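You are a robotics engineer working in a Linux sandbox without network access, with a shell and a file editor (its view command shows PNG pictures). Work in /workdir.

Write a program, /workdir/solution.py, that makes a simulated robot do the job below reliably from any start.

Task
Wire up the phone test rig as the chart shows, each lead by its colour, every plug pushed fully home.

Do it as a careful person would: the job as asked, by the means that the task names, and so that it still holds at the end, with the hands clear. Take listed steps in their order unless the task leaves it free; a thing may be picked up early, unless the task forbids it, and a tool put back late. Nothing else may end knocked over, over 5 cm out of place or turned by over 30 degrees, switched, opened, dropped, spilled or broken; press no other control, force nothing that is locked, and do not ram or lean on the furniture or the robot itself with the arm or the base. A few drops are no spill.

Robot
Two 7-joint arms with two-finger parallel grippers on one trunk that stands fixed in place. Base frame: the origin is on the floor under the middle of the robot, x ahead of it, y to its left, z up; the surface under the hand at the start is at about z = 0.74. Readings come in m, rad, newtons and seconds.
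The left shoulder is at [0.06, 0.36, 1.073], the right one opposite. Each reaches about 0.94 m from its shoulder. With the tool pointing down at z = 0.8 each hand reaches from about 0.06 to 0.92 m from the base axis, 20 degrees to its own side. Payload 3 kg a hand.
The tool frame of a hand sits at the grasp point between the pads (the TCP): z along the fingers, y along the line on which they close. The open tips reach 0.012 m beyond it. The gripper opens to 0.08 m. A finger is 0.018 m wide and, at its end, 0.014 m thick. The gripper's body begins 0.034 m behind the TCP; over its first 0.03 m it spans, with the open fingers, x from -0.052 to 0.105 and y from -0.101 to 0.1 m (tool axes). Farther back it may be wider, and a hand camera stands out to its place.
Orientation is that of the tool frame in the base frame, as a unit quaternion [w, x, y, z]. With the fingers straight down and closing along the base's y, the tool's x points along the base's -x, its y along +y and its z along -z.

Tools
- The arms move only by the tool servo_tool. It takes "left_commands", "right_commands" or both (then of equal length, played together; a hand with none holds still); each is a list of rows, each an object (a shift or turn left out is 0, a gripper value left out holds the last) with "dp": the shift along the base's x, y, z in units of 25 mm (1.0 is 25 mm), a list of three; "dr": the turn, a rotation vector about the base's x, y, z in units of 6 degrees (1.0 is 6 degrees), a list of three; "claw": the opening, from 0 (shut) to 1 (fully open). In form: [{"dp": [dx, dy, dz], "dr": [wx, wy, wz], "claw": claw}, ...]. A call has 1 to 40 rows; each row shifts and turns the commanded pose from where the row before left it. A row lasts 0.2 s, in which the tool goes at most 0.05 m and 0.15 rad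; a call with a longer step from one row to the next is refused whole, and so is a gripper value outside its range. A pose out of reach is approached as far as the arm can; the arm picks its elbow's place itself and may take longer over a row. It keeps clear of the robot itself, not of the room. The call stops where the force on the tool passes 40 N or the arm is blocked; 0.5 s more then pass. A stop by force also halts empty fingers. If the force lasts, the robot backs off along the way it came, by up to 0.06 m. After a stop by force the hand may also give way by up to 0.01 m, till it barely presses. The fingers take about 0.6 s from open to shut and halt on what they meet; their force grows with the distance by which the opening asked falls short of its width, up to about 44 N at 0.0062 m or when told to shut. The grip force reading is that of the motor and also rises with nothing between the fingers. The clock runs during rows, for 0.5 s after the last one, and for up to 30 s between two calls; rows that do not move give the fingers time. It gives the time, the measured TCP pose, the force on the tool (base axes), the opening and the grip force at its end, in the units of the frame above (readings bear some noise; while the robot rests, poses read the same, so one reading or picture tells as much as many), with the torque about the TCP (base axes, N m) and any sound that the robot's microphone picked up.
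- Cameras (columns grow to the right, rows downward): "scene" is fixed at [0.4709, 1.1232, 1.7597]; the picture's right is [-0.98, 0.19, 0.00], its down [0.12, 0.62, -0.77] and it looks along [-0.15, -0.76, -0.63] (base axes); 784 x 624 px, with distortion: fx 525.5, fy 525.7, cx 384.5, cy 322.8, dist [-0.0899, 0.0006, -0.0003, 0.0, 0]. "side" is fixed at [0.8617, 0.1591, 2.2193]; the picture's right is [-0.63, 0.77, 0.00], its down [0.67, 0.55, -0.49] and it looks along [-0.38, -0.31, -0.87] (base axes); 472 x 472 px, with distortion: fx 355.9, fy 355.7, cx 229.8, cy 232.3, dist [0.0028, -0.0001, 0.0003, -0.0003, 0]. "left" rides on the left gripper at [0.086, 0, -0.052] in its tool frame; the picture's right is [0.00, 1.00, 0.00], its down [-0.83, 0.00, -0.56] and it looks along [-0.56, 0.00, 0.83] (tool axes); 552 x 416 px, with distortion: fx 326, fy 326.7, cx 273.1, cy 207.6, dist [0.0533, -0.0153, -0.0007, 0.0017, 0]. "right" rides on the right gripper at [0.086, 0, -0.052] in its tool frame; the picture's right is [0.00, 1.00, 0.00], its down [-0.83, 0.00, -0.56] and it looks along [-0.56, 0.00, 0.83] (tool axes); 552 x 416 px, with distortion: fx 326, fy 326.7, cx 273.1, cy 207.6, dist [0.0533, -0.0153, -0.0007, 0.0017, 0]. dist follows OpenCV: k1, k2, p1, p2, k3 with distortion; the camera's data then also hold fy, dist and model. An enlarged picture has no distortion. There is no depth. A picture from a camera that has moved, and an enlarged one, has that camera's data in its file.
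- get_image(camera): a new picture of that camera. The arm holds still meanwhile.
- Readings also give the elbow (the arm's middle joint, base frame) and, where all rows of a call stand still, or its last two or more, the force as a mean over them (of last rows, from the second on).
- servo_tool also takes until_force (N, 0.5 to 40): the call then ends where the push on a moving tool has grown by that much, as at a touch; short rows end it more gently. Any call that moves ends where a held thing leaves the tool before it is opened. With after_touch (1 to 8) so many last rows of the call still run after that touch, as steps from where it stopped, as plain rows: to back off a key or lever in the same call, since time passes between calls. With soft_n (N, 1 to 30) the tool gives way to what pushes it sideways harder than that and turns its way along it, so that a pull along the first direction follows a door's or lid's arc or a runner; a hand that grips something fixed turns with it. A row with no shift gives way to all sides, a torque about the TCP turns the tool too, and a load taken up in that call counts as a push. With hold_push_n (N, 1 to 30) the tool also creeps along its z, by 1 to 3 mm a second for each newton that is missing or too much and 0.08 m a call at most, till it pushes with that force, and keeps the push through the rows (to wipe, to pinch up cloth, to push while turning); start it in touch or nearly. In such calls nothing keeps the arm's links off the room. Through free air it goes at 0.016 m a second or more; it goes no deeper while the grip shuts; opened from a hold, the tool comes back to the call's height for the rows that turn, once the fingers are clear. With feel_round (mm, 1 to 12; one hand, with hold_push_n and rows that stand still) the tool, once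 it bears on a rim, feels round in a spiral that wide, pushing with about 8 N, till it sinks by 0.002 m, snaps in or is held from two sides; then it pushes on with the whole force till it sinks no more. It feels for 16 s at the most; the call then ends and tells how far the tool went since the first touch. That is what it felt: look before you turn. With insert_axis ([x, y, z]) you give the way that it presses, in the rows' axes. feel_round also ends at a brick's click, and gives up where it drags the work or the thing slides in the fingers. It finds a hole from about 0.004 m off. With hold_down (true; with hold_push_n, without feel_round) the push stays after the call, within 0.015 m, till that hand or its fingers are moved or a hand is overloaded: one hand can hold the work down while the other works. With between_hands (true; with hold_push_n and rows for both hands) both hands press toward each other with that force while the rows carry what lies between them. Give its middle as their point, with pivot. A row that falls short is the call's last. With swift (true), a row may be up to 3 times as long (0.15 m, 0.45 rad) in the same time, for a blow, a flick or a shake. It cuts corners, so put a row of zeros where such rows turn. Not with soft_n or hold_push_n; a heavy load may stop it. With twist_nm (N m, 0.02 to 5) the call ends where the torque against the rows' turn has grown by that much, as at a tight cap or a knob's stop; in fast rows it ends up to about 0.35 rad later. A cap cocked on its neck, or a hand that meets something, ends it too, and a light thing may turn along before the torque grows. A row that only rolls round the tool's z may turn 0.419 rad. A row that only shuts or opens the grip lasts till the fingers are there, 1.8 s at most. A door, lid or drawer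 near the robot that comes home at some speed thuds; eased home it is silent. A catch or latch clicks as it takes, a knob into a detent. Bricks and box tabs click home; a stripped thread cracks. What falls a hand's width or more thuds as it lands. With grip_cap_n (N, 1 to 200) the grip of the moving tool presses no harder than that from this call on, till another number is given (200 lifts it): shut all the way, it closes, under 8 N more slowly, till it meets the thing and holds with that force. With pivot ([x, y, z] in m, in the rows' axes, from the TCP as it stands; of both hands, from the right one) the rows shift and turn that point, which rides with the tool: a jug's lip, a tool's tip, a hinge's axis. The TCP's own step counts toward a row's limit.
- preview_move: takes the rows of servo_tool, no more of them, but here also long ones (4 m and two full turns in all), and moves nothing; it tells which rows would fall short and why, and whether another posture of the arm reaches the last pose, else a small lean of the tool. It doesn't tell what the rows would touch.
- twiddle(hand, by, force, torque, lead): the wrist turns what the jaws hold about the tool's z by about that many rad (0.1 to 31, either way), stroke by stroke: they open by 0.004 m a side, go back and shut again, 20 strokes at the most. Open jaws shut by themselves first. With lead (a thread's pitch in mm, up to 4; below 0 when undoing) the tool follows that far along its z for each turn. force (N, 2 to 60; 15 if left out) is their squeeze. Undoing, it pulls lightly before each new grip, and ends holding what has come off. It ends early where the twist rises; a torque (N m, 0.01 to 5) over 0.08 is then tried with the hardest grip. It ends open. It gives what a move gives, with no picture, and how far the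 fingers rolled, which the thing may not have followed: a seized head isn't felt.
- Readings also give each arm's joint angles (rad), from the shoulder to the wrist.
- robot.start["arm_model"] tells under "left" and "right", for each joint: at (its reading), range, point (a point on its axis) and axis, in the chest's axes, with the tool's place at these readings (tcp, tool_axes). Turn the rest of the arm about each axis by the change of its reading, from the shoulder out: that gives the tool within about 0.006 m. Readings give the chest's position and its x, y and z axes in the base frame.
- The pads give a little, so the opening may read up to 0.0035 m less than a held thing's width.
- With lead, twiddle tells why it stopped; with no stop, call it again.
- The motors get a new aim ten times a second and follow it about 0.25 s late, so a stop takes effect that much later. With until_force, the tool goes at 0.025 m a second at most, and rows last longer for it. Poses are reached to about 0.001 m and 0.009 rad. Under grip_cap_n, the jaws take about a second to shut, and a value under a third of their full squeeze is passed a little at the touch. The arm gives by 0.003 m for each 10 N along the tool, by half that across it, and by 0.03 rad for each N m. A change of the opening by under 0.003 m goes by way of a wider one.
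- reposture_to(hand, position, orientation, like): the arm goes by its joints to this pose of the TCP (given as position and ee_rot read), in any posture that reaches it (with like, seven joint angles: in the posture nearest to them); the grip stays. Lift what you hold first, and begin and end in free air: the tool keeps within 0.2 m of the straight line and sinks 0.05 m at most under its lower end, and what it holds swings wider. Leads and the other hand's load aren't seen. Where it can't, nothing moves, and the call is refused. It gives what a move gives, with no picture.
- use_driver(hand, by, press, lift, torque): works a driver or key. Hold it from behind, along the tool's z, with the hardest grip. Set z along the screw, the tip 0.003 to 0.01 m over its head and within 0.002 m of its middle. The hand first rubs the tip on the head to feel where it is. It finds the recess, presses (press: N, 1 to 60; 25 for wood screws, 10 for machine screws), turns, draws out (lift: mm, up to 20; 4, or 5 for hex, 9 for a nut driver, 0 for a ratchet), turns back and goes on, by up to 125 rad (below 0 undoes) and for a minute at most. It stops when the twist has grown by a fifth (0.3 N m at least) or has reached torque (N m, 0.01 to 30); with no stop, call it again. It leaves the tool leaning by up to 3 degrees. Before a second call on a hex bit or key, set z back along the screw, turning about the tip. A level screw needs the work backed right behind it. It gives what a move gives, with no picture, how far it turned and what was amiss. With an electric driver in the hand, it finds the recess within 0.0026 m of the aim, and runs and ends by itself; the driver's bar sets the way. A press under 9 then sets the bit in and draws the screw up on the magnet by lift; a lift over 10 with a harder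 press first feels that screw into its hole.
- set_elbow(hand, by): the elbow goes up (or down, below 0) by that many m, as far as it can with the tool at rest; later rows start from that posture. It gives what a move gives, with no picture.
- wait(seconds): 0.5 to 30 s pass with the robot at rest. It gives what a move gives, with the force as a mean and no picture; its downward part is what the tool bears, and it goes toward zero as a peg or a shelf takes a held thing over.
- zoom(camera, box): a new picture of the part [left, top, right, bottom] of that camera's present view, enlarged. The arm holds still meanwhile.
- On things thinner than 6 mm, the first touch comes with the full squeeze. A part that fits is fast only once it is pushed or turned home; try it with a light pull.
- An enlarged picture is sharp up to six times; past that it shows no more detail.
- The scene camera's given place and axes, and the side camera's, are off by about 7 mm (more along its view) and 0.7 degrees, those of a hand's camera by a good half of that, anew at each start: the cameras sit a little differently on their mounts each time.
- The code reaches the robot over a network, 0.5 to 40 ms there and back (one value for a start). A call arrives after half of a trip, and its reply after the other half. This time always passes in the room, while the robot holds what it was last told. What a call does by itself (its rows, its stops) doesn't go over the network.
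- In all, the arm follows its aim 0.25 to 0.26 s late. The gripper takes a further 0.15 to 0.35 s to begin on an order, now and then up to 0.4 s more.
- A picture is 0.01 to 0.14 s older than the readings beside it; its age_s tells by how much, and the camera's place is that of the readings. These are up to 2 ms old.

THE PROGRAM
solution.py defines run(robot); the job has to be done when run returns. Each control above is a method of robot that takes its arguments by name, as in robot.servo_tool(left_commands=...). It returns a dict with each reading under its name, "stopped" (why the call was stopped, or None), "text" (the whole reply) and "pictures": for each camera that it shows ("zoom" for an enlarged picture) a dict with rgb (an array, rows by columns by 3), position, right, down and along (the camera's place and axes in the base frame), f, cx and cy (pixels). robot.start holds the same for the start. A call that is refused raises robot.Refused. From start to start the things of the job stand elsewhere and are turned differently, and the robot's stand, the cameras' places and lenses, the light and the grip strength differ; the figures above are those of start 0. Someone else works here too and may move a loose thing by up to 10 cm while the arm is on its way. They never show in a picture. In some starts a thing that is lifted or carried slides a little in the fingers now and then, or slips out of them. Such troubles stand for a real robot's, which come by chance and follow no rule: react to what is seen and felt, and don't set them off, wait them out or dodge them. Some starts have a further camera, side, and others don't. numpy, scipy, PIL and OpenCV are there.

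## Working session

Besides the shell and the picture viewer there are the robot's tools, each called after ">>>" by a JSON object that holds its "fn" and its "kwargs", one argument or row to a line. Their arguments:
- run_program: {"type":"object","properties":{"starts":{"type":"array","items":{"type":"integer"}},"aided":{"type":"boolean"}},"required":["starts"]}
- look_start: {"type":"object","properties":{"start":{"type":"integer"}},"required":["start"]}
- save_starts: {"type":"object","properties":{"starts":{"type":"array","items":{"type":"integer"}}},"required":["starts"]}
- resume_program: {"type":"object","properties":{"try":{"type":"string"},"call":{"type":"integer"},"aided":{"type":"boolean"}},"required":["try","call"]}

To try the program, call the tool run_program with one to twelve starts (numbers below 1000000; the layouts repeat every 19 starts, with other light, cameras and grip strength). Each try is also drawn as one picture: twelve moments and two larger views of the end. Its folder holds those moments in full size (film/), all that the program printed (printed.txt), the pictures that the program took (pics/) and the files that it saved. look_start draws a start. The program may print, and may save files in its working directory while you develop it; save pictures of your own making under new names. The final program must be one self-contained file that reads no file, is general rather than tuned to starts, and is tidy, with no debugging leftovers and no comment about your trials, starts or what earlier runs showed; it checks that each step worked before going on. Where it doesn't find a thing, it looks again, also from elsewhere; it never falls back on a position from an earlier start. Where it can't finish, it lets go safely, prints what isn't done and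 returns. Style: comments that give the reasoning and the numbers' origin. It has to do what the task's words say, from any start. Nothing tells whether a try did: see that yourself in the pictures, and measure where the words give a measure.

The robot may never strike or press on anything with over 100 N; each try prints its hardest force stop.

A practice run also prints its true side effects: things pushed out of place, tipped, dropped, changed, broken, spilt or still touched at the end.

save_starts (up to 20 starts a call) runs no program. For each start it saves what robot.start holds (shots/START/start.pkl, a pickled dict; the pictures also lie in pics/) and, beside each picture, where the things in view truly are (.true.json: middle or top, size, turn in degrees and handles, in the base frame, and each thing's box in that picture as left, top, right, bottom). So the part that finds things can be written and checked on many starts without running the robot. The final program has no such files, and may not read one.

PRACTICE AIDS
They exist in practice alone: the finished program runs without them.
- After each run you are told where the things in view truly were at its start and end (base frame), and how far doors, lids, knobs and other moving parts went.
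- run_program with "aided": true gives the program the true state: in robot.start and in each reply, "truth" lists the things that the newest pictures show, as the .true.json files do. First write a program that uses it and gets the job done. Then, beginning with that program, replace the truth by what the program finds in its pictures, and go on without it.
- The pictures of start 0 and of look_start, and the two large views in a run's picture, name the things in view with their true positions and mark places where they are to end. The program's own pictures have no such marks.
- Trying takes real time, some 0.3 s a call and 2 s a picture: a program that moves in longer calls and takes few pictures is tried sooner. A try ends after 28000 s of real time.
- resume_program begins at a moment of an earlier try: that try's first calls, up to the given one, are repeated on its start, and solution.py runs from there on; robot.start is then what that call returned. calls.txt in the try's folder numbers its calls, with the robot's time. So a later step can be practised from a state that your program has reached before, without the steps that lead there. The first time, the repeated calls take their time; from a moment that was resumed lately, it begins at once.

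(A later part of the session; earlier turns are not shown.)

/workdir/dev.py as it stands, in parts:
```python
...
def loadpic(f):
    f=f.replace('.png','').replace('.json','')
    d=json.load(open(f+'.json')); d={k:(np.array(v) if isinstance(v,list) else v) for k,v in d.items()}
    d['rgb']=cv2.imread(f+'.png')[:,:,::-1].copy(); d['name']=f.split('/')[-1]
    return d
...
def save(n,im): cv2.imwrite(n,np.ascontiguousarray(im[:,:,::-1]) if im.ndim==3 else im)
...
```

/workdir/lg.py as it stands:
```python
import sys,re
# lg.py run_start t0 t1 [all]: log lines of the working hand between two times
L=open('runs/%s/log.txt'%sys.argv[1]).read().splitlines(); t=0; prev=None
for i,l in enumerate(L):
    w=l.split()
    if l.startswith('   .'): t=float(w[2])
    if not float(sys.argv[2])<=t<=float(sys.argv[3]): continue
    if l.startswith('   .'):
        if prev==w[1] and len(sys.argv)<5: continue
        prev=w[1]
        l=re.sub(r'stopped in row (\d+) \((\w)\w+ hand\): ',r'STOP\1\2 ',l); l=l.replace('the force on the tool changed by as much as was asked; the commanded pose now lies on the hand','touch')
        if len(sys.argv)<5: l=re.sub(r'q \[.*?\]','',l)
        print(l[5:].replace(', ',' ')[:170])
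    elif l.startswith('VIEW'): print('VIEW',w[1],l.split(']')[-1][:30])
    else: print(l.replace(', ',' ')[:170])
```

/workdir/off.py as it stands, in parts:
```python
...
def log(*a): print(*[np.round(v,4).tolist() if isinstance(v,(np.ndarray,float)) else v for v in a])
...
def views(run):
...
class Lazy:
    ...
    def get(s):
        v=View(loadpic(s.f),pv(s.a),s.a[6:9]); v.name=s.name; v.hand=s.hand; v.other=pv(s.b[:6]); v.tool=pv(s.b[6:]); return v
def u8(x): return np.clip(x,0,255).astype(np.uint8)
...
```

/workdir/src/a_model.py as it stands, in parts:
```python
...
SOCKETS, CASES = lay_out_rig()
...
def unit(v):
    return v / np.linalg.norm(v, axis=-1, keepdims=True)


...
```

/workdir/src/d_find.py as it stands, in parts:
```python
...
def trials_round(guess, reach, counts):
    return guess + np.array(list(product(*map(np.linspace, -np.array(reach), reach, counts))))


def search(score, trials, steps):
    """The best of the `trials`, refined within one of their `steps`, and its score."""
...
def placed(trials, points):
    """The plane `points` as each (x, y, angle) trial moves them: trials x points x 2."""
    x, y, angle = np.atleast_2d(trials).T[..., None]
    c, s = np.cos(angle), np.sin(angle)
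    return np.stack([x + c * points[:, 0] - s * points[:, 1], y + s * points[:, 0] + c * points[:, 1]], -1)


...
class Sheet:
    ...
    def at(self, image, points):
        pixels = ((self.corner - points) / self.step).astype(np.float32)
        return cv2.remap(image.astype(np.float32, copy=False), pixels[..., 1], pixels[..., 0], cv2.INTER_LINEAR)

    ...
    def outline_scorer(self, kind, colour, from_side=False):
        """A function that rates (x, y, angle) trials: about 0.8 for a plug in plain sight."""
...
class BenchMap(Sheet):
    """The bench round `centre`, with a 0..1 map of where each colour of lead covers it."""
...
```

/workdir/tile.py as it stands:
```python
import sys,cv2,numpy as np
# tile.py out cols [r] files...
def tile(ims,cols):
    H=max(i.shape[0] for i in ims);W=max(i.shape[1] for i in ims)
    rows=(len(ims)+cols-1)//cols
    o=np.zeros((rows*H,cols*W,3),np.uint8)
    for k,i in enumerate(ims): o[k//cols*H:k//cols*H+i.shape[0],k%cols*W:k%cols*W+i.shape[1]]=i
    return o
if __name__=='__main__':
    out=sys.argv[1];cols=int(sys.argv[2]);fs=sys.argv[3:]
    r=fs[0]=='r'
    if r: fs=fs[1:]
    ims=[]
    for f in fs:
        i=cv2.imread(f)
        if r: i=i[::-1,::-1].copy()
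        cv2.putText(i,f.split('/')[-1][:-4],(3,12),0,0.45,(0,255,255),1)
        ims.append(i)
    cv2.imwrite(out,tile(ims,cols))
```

```bash
cd /workdir && head -22 runs/011_start4/printed.txt | cut -c1-260
```

```text
start l 11.7 [-0.5, 0.3, 0.8, 2.5, -0.5, 0.2, 0.1] [0.22, 0.38, 1.36] err [-0.5, -0.1, -0.8] 
rep l 19.3 [-1.4, 0.8, 1.7, 2.6, -1.3, 0.8, -1.9] [0.17, 0.56, 1.31] err [0.3, 0.3, 0.0] 
time: 19.3
left_position: [0.4928, 0.2238, 0.9277]
left_ee_rot: [-0.002, 0.992, -0.001, 0.13]
left_contact_force: [1.1, 0.0, 0.6]
left_torque: [0.01, 0.03, 0.01]
left_width: 0.08
left_grip_force: 0.0
left_joint angles: [-1.421, 0.754, 1.663, 2.587, -1.302, 0.831, -1.934]
left_elbow: [0.1715, 0.5577, 1.308]
right_position: [0.5507, -0.3273, 0.8893]
right_ee_rot: [0.157, 0.296, 0.941, -0.049]
right_contact_force: [-0.1, 0.8, -0.1]
right_torque: [0.0, 0.0, 0.02]
right_width: 0.08
right_grip_force: 0.1
right_joint angles: [2.358, -0.169, -2.337, 2.513, -0.946, 0.38, 1.473]
right_elbow: [0.1784, -0
rep r 26.6 [-1.5, 0.8, 1.7, 2.6, -1.3, 0.8, -2.0] [0.15, -0.57, 1.31] err [0.2, 0.3, -0.1] 
y -0.29 r 33.0 [-0.3, 0.7, 1.1, 2.4, -1.5, 0.9, -0.8] [0.31, -0.37, 1.29] err [-0.1, 0.2, 1.0] 
      l 33.0 [-1.1, 0.9, 1.3, 2.4, -0.8, 0.5, -0.9] [0.25, 0.56, 1.24] err [0.0, 0.9, -0.7] 
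```

View /workdir/runs/011_start4/film.png

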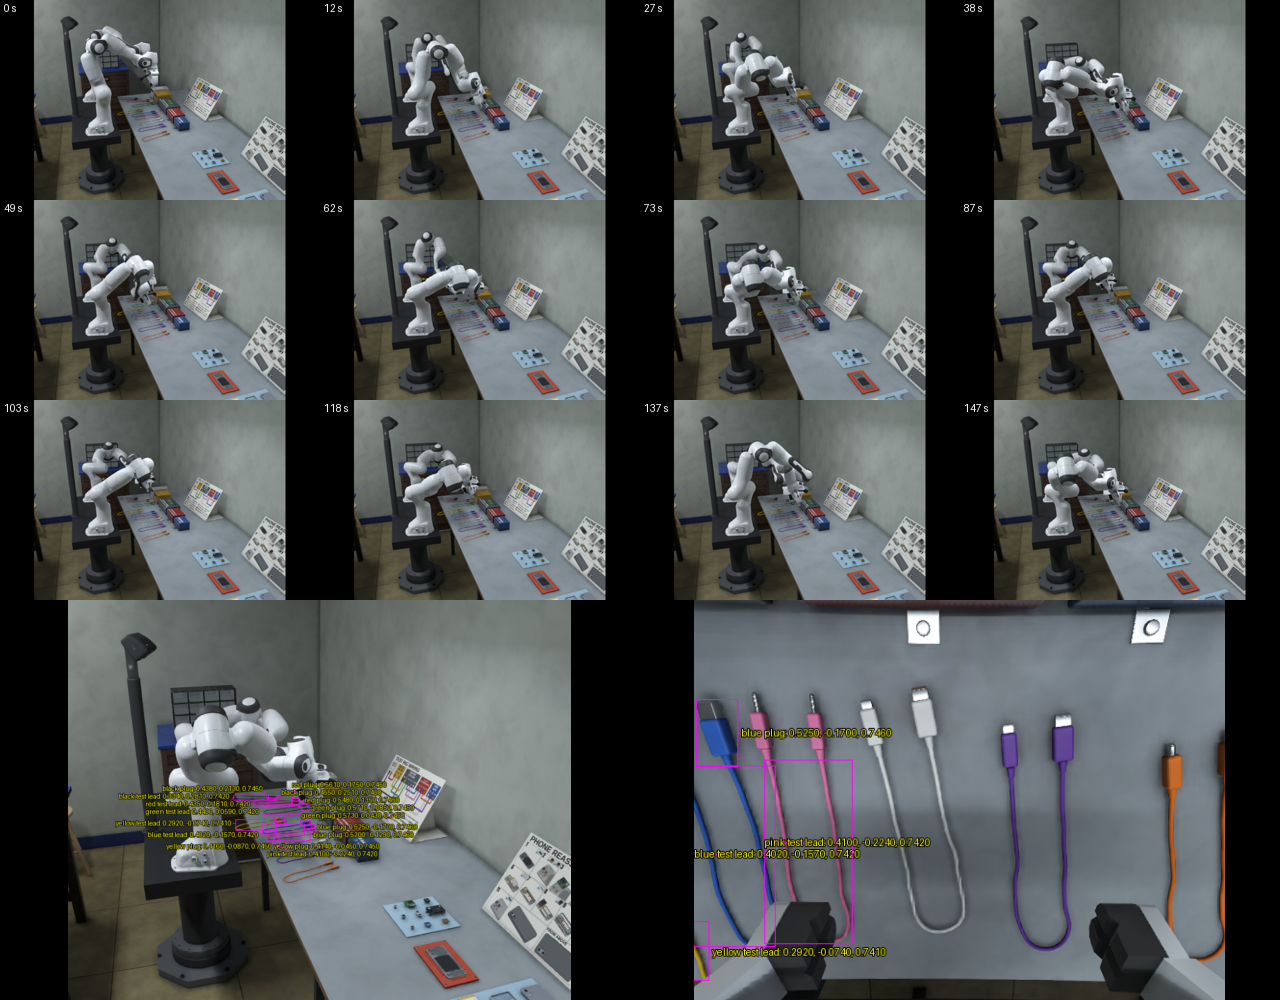

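```bash
cd /workdir && rm -f v/a.png && cat > t12.py <<'E'
from off import *
ims=[]
for run,boxes in (('010_start6',(1,4)),('010_start9',(1,2,4)),('010_start1',(4,))):
    V=[v for v in views(run) if v.tag.startswith('close') and v.tag.endswith('0.0360')]
    for b in boxes:
        l=V[b]; v=l.get(); x,y,reach,level=map(float,l.tag.split()[1:])
        m=BenchMap(v,v.tool,0.08,(x,y),reach,0.0005,level)
        a=cv2.resize(u8(v.rgb),(400,300),interpolation=cv2.INTER_AREA)
        c=np.dstack([m.cover['white'],m.cover['green'],m.seen*0.3])*255
        c=np.vstack([u8(m.rgb),u8(c)]); s=min(400/c.shape[1],300/c.shape[0]); c=cv2.resize(c,None,fx=s,fy=s)
        ims+=[a,np.pad(c,((0,300-c.shape[0]),(0,400-c.shape[1]),(0,0)))]
save('v/a.png',tile(ims,4))
E
python3 t12.py
```

```text
(no output)
```

View /workdir/v/a.png

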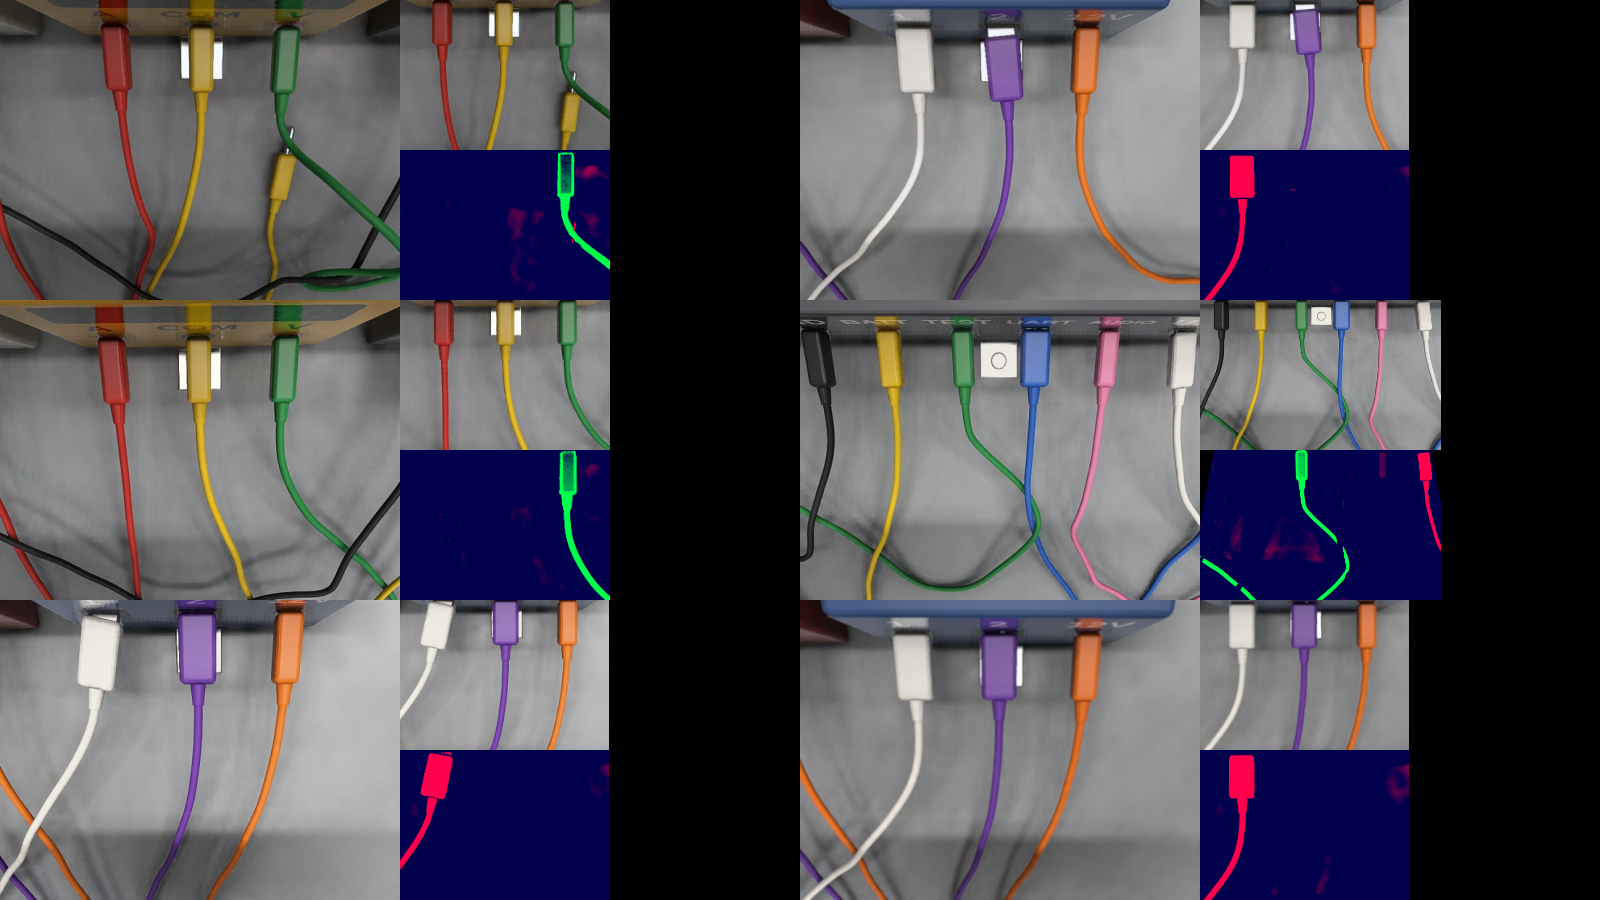

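```bash
cd /workdir && grep -n "INSERT HUB 1" runs/010_start9/log.txt; grep -n "INSERT HUB 2" runs/010_start6/log.txt; t=$(grep "INSERT HUB 1" runs/010_start9/log.txt | awk '{print $NF}'); python3 lg.py 010_start9 $(python3 -c "print($t-12,$t+12)"); echo; t=$(grep "INSERT HUB 2" runs/010_start6/log.txt | awk '{print $NF}'); python3 lg.py 010_start6 $(python3 -c "print($t-10,$t+8)"); grep -h INSERT runs/010_*/log.txt | grep -E "HUB (1|2)" | cut -c1-110
```

```text
375:INSERT HUB 12V right 18 off [0.8, 0.6, 0.9] drift [0.1, 0.3, 0.1] ['snap'] 529.5
655:INSERT HUB 1 right 18 off [0.5, 0.9, 0.6] drift [0.4, 0.7, 0.5] ['snap'] 904.8
502:INSERT HUB 2 right 18 off [-0.9, 0.2, 0.6] drift [-0.3, 0.1, 0.4] ['snap'] 688.6

323 683.0 r [-0.0343 -0.7335 0.0456] e [-0.1 0.5 0.1] F [0.6 0.4 -0.1] w 0.015   
324 688.6 r [-0.0219 -0.7338 0.0462] e [12.3 0.2 0.7] F [-1.1 -0.5 -0.3] w 0.015  snap STOP3r it sank and bears again or is held from two sides; the commanded pose is now
INSERT HUB 2 right 18 off [-0.9 0.2 0.6] drift [-0.3 0.1 0.4] ['snap'] 688.6
325 690.3 r [-0.0219 -0.7337 0.0462] e [0.0 0.1 0.0] F [-0.1 -0.2 0.6] w 0.0232   
326 693.2 r [-0.0345 -0.7338 0.0902] e [-0.6 -0.1 0.2] F [0.3 0.9 0.0] w 0.0232   
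===== orange 1 693.2
327 695.0 r [-0.1185 -0.7355 0.1877] e [1.1 -0.7 0.2] F [-0.8 -1.4 -0.2] w 0.0804   
VIEW 328_right  over
FOUND orange [(0.84 [-0.084 -0.777] -12 'barrel') (0.66 [-0.082 -0.737] -7 'barrel')]
INSERT HUB 12V right 18 off [-0.9, 0.5, 0.1] drift [0.0, 0.0, 0.0] ['snap'] 542.5
INSERT HUB 2 right 18 off [-0.3, 0.4, 0.8] drift [-0.2, 0.2, 0.3] ['snap'] 615.5
INSERT HUB 1 right 18 off [-0.6, 0.3, 0.8] drift [-0.2, 0.4, 0.8] ['snap'] 936.9
INSERT HUB 12V right 18 off [1.0, -1.4, -0.2] drift [-0.1, -0.3, -0.2] ['snap'] 551.6
INSERT HUB 2 right 18 off [-0.2, -1.1, 1.0] drift [0.2, -0.9, -0.1] ['snap'] 683.4
INSERT HUB 1 right 18 off [0.1, -1.1, 0.8] drift [-0.1, -0.8, 0.5] ['snap'] 1031.0
INSERT HUB 12V right 18 off [0.1, -0.4, 0.0] drift [0.3, 0.0, 0.2] ['snap'] 520.2
INSERT HUB 2 right 18 off [-0.5, -0.0, 0.3] drift [1.0, -0.3, 0.1] ['snap'] 721.2
INSERT HUB 1 right 18 off [-0.1, -0.5, 0.6] drift [0.4, -0.2, 0.2] ['snap'] 760.1
INSERT HUB 12V right 18 off [0.3, 0.0, 0.2] drift [0.0, 0.0, 0.0] ['snap'] 442.4
INSERT HUB 2 right 18 off [-0.7, -0.7, 1.0] drift [-0.3, 0.0, 0.3] ['snap'] 581.4
INSERT HUB 1 right 18 off [0.2, -0.0, 0.1] drift [0.1, -0.2, -0.1] ['snap'] 1889.2
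INSERT HUB 2 right 18 off [-0.9, 0.2, 0.6] drift [-0.3, 0.1, 0.4] ['snap'] 688.6
INSERT HUB 12V right 18 off [-1.5, 0.2, 0.8] drift [-0.5, 0.1, 0.4] ['snap'] 724.2
INSERT HUB 1 right 18 off [-2.0, -0.2, 1.7] drift [-1.0, 0.0, 0.7] ['snap'] 1315.7
INSERT HUB 12V right 18 off [0.8, 0.6, 0.9] drift [0.1, 0.3, 0.1] ['snap'] 529.5
INSERT HUB 2 right 18 off [0.1, 0.8, 0.1] drift [0.5, 0.6, 0.7] ['snap'] 649.4
INSERT HUB 1 right 18 off [0.5, 0.9, 0.6] drift [0.4, 0.7, 0.5] ['snap'] 904.8  File "<string>", line 1
    print(529.5
          ^^^^^
SyntaxError: invalid syntax. Perhaps you forgot a comma?
Traceback (most recent call last):
  File "/workdir/lg.py", line 7, in <module>
    if not float(sys.argv[2])<=t<=float(sys.argv[3]): continue
                 ~~~~~~~~^^^
IndexError: list index out of range
```

```bash
cd /workdir && rm -f v/a.png; python3 lg.py 010_start9 896 925 | cut -c1-150; python3 sh.py 010_start6:693:724:735:1273 010_start9:909:940:960:1100
```

```text
414 899.1 r [-0.0331 -0.6946 0.0469] e [-0.3 0.6 1.1] F [-0.1 0.4 -0.6] w 0.015   
415 900.2 r [-0.033 -0.695 0.0465] e [-0.2 0.2 0.7] F [0.5 0.2 -0.2] w 0.015   
416 904.8 r [-0.0189 -0.695 0.0467] e [13.9 0.2 0.9] F [-0.8 0.1 0.4] w 0.015  snap STOP3r it sank and bears again or is held from two sides; the comm
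INSERT HUB 1 right 18 off [0.5 0.9 0.6] drift [0.4 0.7 0.5] ['snap'] 904.8
417 906.3 r [-0.0189 -0.695 0.0467] e [0.0 0.0 0.0] F [0.6 -0.4 -0.4] w 0.0231   
418 909.1 r [-0.0302 -0.6948 0.0888] e [0.7 0.2 -1.2] F [0.3 0.5 0.2] w 0.0231   
===== white 1 909.1
419 911.0 r [-0.1186 -0.5248 0.1873] e [1.0 0.7 -0.2] F [0.2 0.1 1.0] w 0.0801   
VIEW 420_right  over
FOUND white [(0.81 [-0.1 -0.535] 42 'usb-c')]
421 913.3 r [-0.1699 -0.5352 0.0966] e [-0.1 -0.7 -0.9] F [0.6 -0.4 0.3] w 0.0801   
VIEW 422_zoom  close -0.1002 -0.5345 0.0650 
CLOSE white 0.8203 [-0.0981 -0.5329] 41.9442 FIXTURE USB grip (np.float64(1.2) np.float64(0.021) 42 20) True
423 915.9 r [-0.1059 -0.5399 0.0906] e [-0.3 -0.2 0.6] F [-0.3 -0.5 -0.1] w 0.0209   
424 917.2 r [-0.1074 -0.5395 0.0555] e [-1.8 0.2 0.1] F [-0.4 0.7 0.5] w 0.0209   
425 918.4 r [-0.1052 -0.5398 0.0556] e [0.4 -0.1 0.2] F [0.5 0.3 0.8] w 0.0209   
426 920.7 r [-0.1047 -0.5398 0.0212] e [0.9 -0.1 -0.2] F [1.7 0.7 -0.5] w 0.0209   
427 922.0 r [-0.1054 -0.5397 0.0151] e [0.2 -0.0 -0.3] F [0.5 -0.3 -1.1] w 0.0209   
428 923.6 r [-0.1054 -0.5397 0.015] e [0.2 -0.0 -0.4] F [-0.2 -0.0 0.6] w 0.0118   
```

View /workdir/v/a.png

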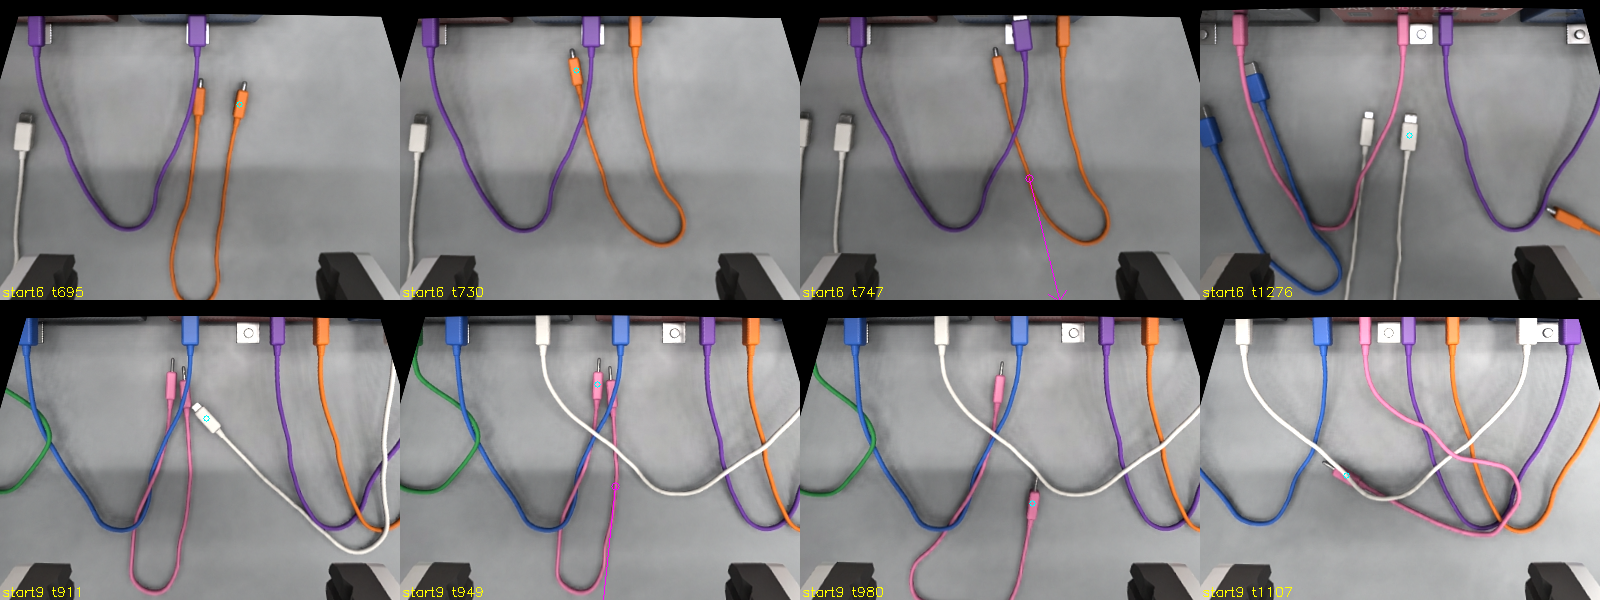

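```bash
cd /workdir && cat > t13.py <<'E'
from off import *
import ast
for d in sorted(glob.glob('runs/010_*')):
    L=[l for l in open(d+'/log.txt') if l.startswith(('FOUND','PULL','TROUBLE','CLOSE'))]
    for i,l in enumerate(L):
        if not l.startswith('PULL') or i+1>=len(L) or not L[i+1].startswith('FOUND'): continue
        c=l.split()[1]; f0=[x for x in L[:i] if x.startswith('FOUND')][-1]; f1=L[i+1]
        if f1.split()[1]!=c: continue
        A,B=[ast.literal_eval(f[f.index('['):]) for f in (f0,f1)]
        if len(A)!=1 or len(B)!=1: continue
        s,e=[np.array(json.loads(x))[:2] for x in re.findall(r'\[.*?\]',l)]
        p0,p1=np.array(A[0][1]),np.array(B[0][1]); Ln=np.linalg.norm(p0-s); p=p0.copy()
        for h in np.linspace(s,e,30):
            if np.linalg.norm(p-h)>Ln: p=h+Ln*unit(p-h)
        print(d[9:],c[:4],'p0',p0,A[0][2],'L %.0f pull %.0f'%(Ln*1e3,np.linalg.norm(e-s)*1e3),'moved %.0f'%(np.linalg.norm(p1-p0)*1e3),'pred %.0f'%(np.linalg.norm(p-p0)*1e3),'err %.0f'%(np.linalg.norm(p1-p)*1e3),'facing',B[0][2],'pred %.0f'%np.degrees(np.arctan2(*(p-e)[::-1])))
E
python3 t13.py
cat > t14.py <<'E'
from off import *
l=[v for v in views('010_start1') if v.tag.startswith('close') and v.tag.endswith('0.0360')][4]
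v=l.get(); x,y,reach,level=map(float,l.tag.split()[1:]); m=BenchMap(v,v.tool,0.08,(x,y),reach,0.0005,level)
for s,c in ((SOCKETS[15],'white'),(SOCKETS[16],'purple')):
    sc=m.outline_scorer(s.kind,c); fit,q=search(sc,trials_round([-0.022, s.place[1], 0], (0.012, 0.003, 0.18), (25, 7, 7)),(0.001, 0.001, 0.03)); print(c,q,fit-(0,s.place[1],0))
    pts=placed(fit,np.array([[0,v] for v in np.arange(-.011,.0111,.001)])); print(m.at(m.cover[c],pts).round(1), m.at(m.rgb[...,1],pts).round(0))
    pts=placed(fit,np.array([[v,0.006] for v in np.arange(-.017,.0171,.002)])); print(m.at(m.cover[c],pts).round(1))
E
python3 t14.py
```

```text
start1 blac p0 [-0.031  0.007] 23 L 96 pull 138 moved 129 pred 134 err 38 facing -19 pred 0
start1 blac p0 [-0.149 -0.044] -19 L 48 pull 66 moved 58 pred 66 err 18 facing 146 pred -25
start1 pink p0 [-0.104 -0.528] -22 L 60 pull 138 moved 2 pred 136 err 138 facing -23 pred -10
start1 pink p0 [-0.103 -0.53 ] -23 L 60 pull 138 moved 137 pred 136 err 45 facing -62 pred -12
start1 whit p0 [-0.117 -0.54 ] 49 L 72 pull 78 moved 82 pred 69 err 27 facing 60 pred 23
start10 blac p0 [-0.037 -0.032] 5 L 154 pull 54 moved 72 pred 52 err 36 facing -35 pred -8
start10 blac p0 [-0.104 -0.059] -35 L 60 pull 78 moved 67 pred 78 err 21 facing 119 pred -40
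start10 blue p0 [-0.036 -0.343] 36 L 125 pull 126 moved 119 pred 124 err 32 facing -1 pred 21
start10 blue p0 [-0.128 -0.419] -1 L 35 pull 66 moved 63 pred 66 err 19 facing -36 pred -7
start2 blue p0 [-0.027 -0.403] 1 L 39 pull 39 moved 22 pred 39 err 19 facing 8 pred -1
start3 whit p0 [-0.086 -0.598] -27 L 35 pull 54 moved 15 pred 54 err 66 facing -32 pred -36
start3 whit p0 [-0.084 -0.611] -31 L 54 pull 78 moved 13 pred 78 err 88 facing -35 pred -34
start6 yell p0 [-0.051 -0.133] 15 L 39 pull 27 moved 15 pred 27 err 32 facing 12 pred 10
start6 red p0 [-0.121 -0.139] -42 L 78 pull 114 moved 120 pred 113 err 31 facing -65 pred -34
start6 oran p0 [-0.049 -0.716] 12 L 114 pull 126 moved 149 pred 126 err 40 facing 65 pred 14
start6 oran p0 [-0.198 -0.72 ] 64 L 59 pull 66 moved 89 pred 58 err 55 facing 98 pred 38
start6 oran p0 [-0.285 -0.737] 98 L 36 pull 42 moved 35 pred 38 err 28 facing 116 pred 77
start6 oran p0 [-0.309 -0.759] 120 L 48 pull 54 moved 34 pred 48 err 45 facing 105 pred 96
start6 oran p0 [-0.276 -0.765] 105 L 54 pull 54 moved 15 pred 48 err 33 facing 104 pred 81
start6 yell p0 [-0.019 -0.203] -28 L 160 pull 66 moved 59 pred 55 err 9 facing -29 pred -22
start9 red p0 [-0.059 -0.038] 19 L 51 pull 27 moved 12 pred 27 err 20 facing 28 pred 21
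start9 blac p0 [-0.036 -0.026] 1 L 114 pull 138 moved 159 pred 134 err 41 facing 124 pred -17
start9 pink p0 [-0.063 -0.5  ] -20 L 151 pull 90 moved 30 pred 13 err 24 facing -29 pred 21
start9 pink p0 [-0.073 -0.524] -30 L 130 pull 138 moved 83 pred 62 err 36 facing 60 pred 44
start9 pink p0 [-0.148 -0.523] 60 L 89 pull 90 moved 98 pred 87 err 29 facing 81 pred 48
white 0.47892850637435913 [-0.01566667  0.00116667 -0.005     ]
[[0.  0.  0.  0.2 1.  1.  1.  1.  1.  1.  1.  1.  1.  1.  1.  1.  1.  1.
  1.  0.7 0.  0.  0. ]] [[ 88.  87.  84. 112. 175. 203. 220. 219. 218. 218. 217. 217. 217. 215.
  216. 215. 215. 214. 196. 153. 128. 129. 127.]]
[[0.  0.  1.  1.  1.  1.  1.  1.  1.  1.  1.  1.  1.  1.  1.  0.1 0.  0. ]]
purple 0.6845749020576477 [-0.0155      0.00066667  0.005     ]
[[0.  0.  0.  0.2 1.  1.  1.  1.  1.  1.  1.  1.  1.  1.  1.  1.  1.  1.
  1.  0.  0.  0.  0. ]] [[119. 239. 256. 181.  67.  91. 103. 103. 103. 102. 102. 102. 102. 102.
  101. 101. 100.  82.  60. 168. 105. 115. 119.]]
[[0. 0. 1. 1. 1. 1. 1. 1. 1. 1. 1. 1. 1. 1. 1. 1. 0. 0.]]
```

```bash
cd /workdir && rm -f v/a.png; python3 - <<'E'
import subprocess
specs=[]
for run,c,n in (('010_start6','orange',3),('010_start1','pink',3),('010_start1','white',1),('010_start9','pink',0)):
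    L=open(f'runs/{run}/log.txt').read().splitlines(); t=None; ts=[]
    for i,l in enumerate(L):
        if l.startswith('====='): t=float(l.split()[3]); col=l.split()[1]
        if l.startswith('PULL '+c): ts.append(t)
    print(run,c,ts)
E
python3 sh.py 010_start6:745:772:1411:1440 010_start1:800:830:865:930 010_start1:955 010_start10:275:345:380
```

```text
010_start6 orange [745.9, 1411.5, 1453.6, 1487.1, 1799.2, 1840.8, 1882.6, 1915.5, 2154.1, 2188.0, 2219.8]
010_start1 pink [771.0, 793.5, 823.6]
010_start1 white [941.1]
010_start9 pink [767.8, 795.0, 820.6, 844.1, 947.9, 1022.6, 1072.7, 1148.9]
```

View /workdir/v/a.png

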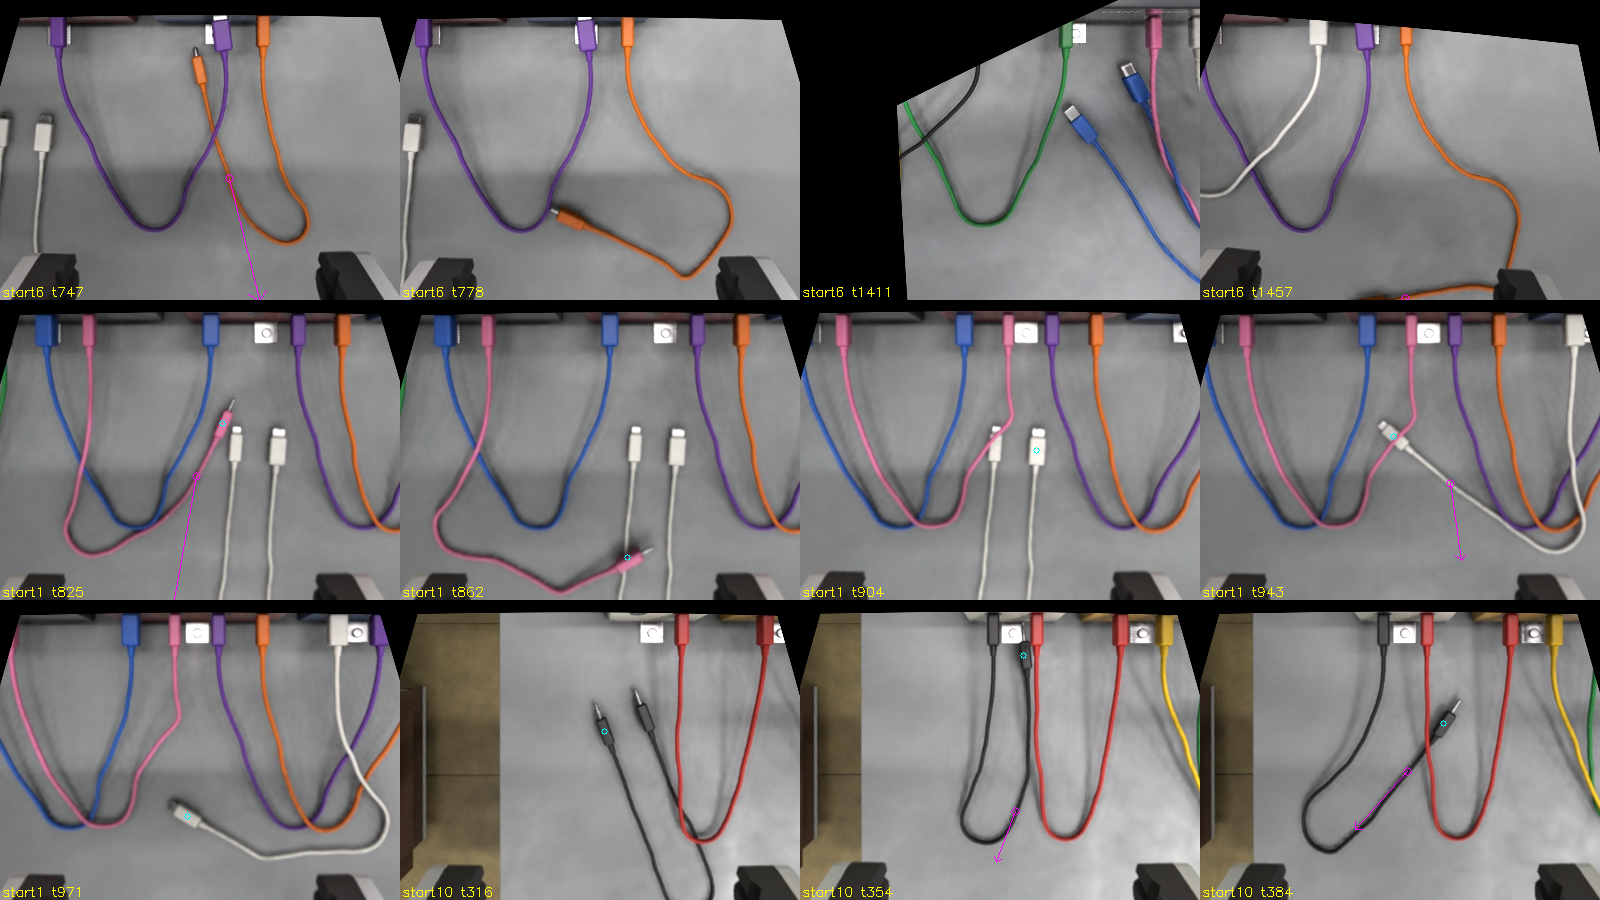

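```bash
cd /workdir && rm -f v/a.png; python3 - <<'E'
from off import *
ims=[]
for s in range(0,19,2):
    im=cv2.cvtColor(cv2.imread(f'shots/{s}/pics/000_scene.png'),cv2.COLOR_BGR2RGB)
    ims.append(cv2.resize(im,(392,312),interpolation=cv2.INTER_AREA))
save('v/a.png',tile(ims[:8],4))
E
ls runs/002_start0/pics runs/003_start0/pics | head -40
```

```text
runs/002_start0/pics:
000_left.json
000_left.png
000_right.json
000_right.png
000_scene.json
000_scene.png
000_side.json
000_side.png
002_right.json
002_right.png
003_zoom.json
003_zoom.png
005_right.json
005_right.png
006_zoom.json
006_zoom.png
007_zoom.json
007_zoom.png
010_right.json
010_right.png
012_left.json
012_left.png
013_zoom.json
013_zoom.png
014_zoom.json
014_zoom.png
015_zoom.json
015_zoom.png

runs/003_start0/pics:
000_left.json
000_left.png
000_right.json
000_right.png
000_scene.json
000_scene.png
000_side.json
000_side.png
006_left.json
```

View /workdir/v/a.png

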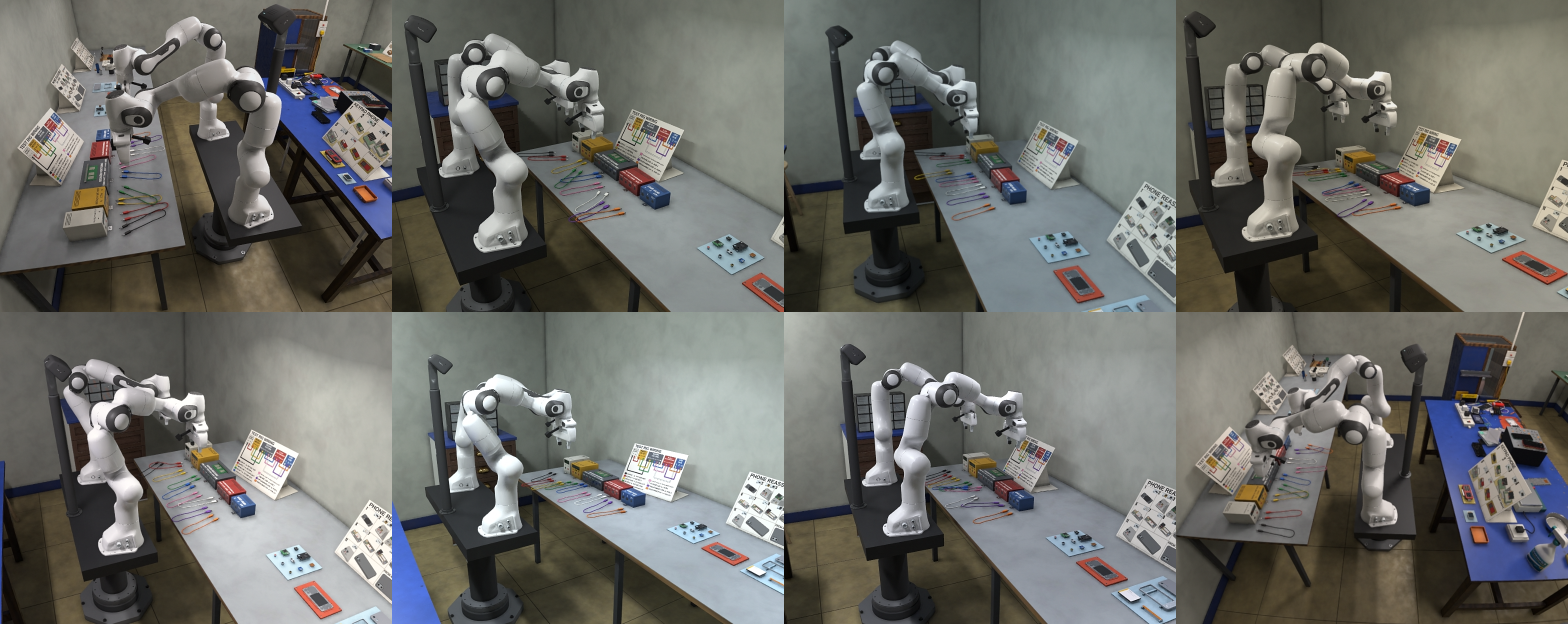

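```bash
cd /workdir && rm -f v/a.png; python3 - <<'E'
from off import *
ims=[]
for n in ('002_right','003_zoom','005_right'):
    p=loadpic(f'runs/002_start0/pics/{n}.png'); print(n,p['rgb'].shape,np.round(np.array(p['position'])-[.7123,.342,.74],3),np.round(p['along'],2),p['f'])
    ims.append(cv2.resize(p['rgb'],(552,416),interpolation=cv2.INTER_AREA))
save('v/a.png',tile(ims,3))
E
```

```text
002_right (416, 552, 3) [-0.215 -0.492  0.224] [ 0.86 -0.   -0.51] 326.0
003_zoom (417, 552, 3) [-0.214 -0.492  0.223] [ 0.86 -0.   -0.51] 658.0
005_right (416, 552, 3) [-0.145 -0.493  0.108] [ 0.56  0.01 -0.83] 326.0
```

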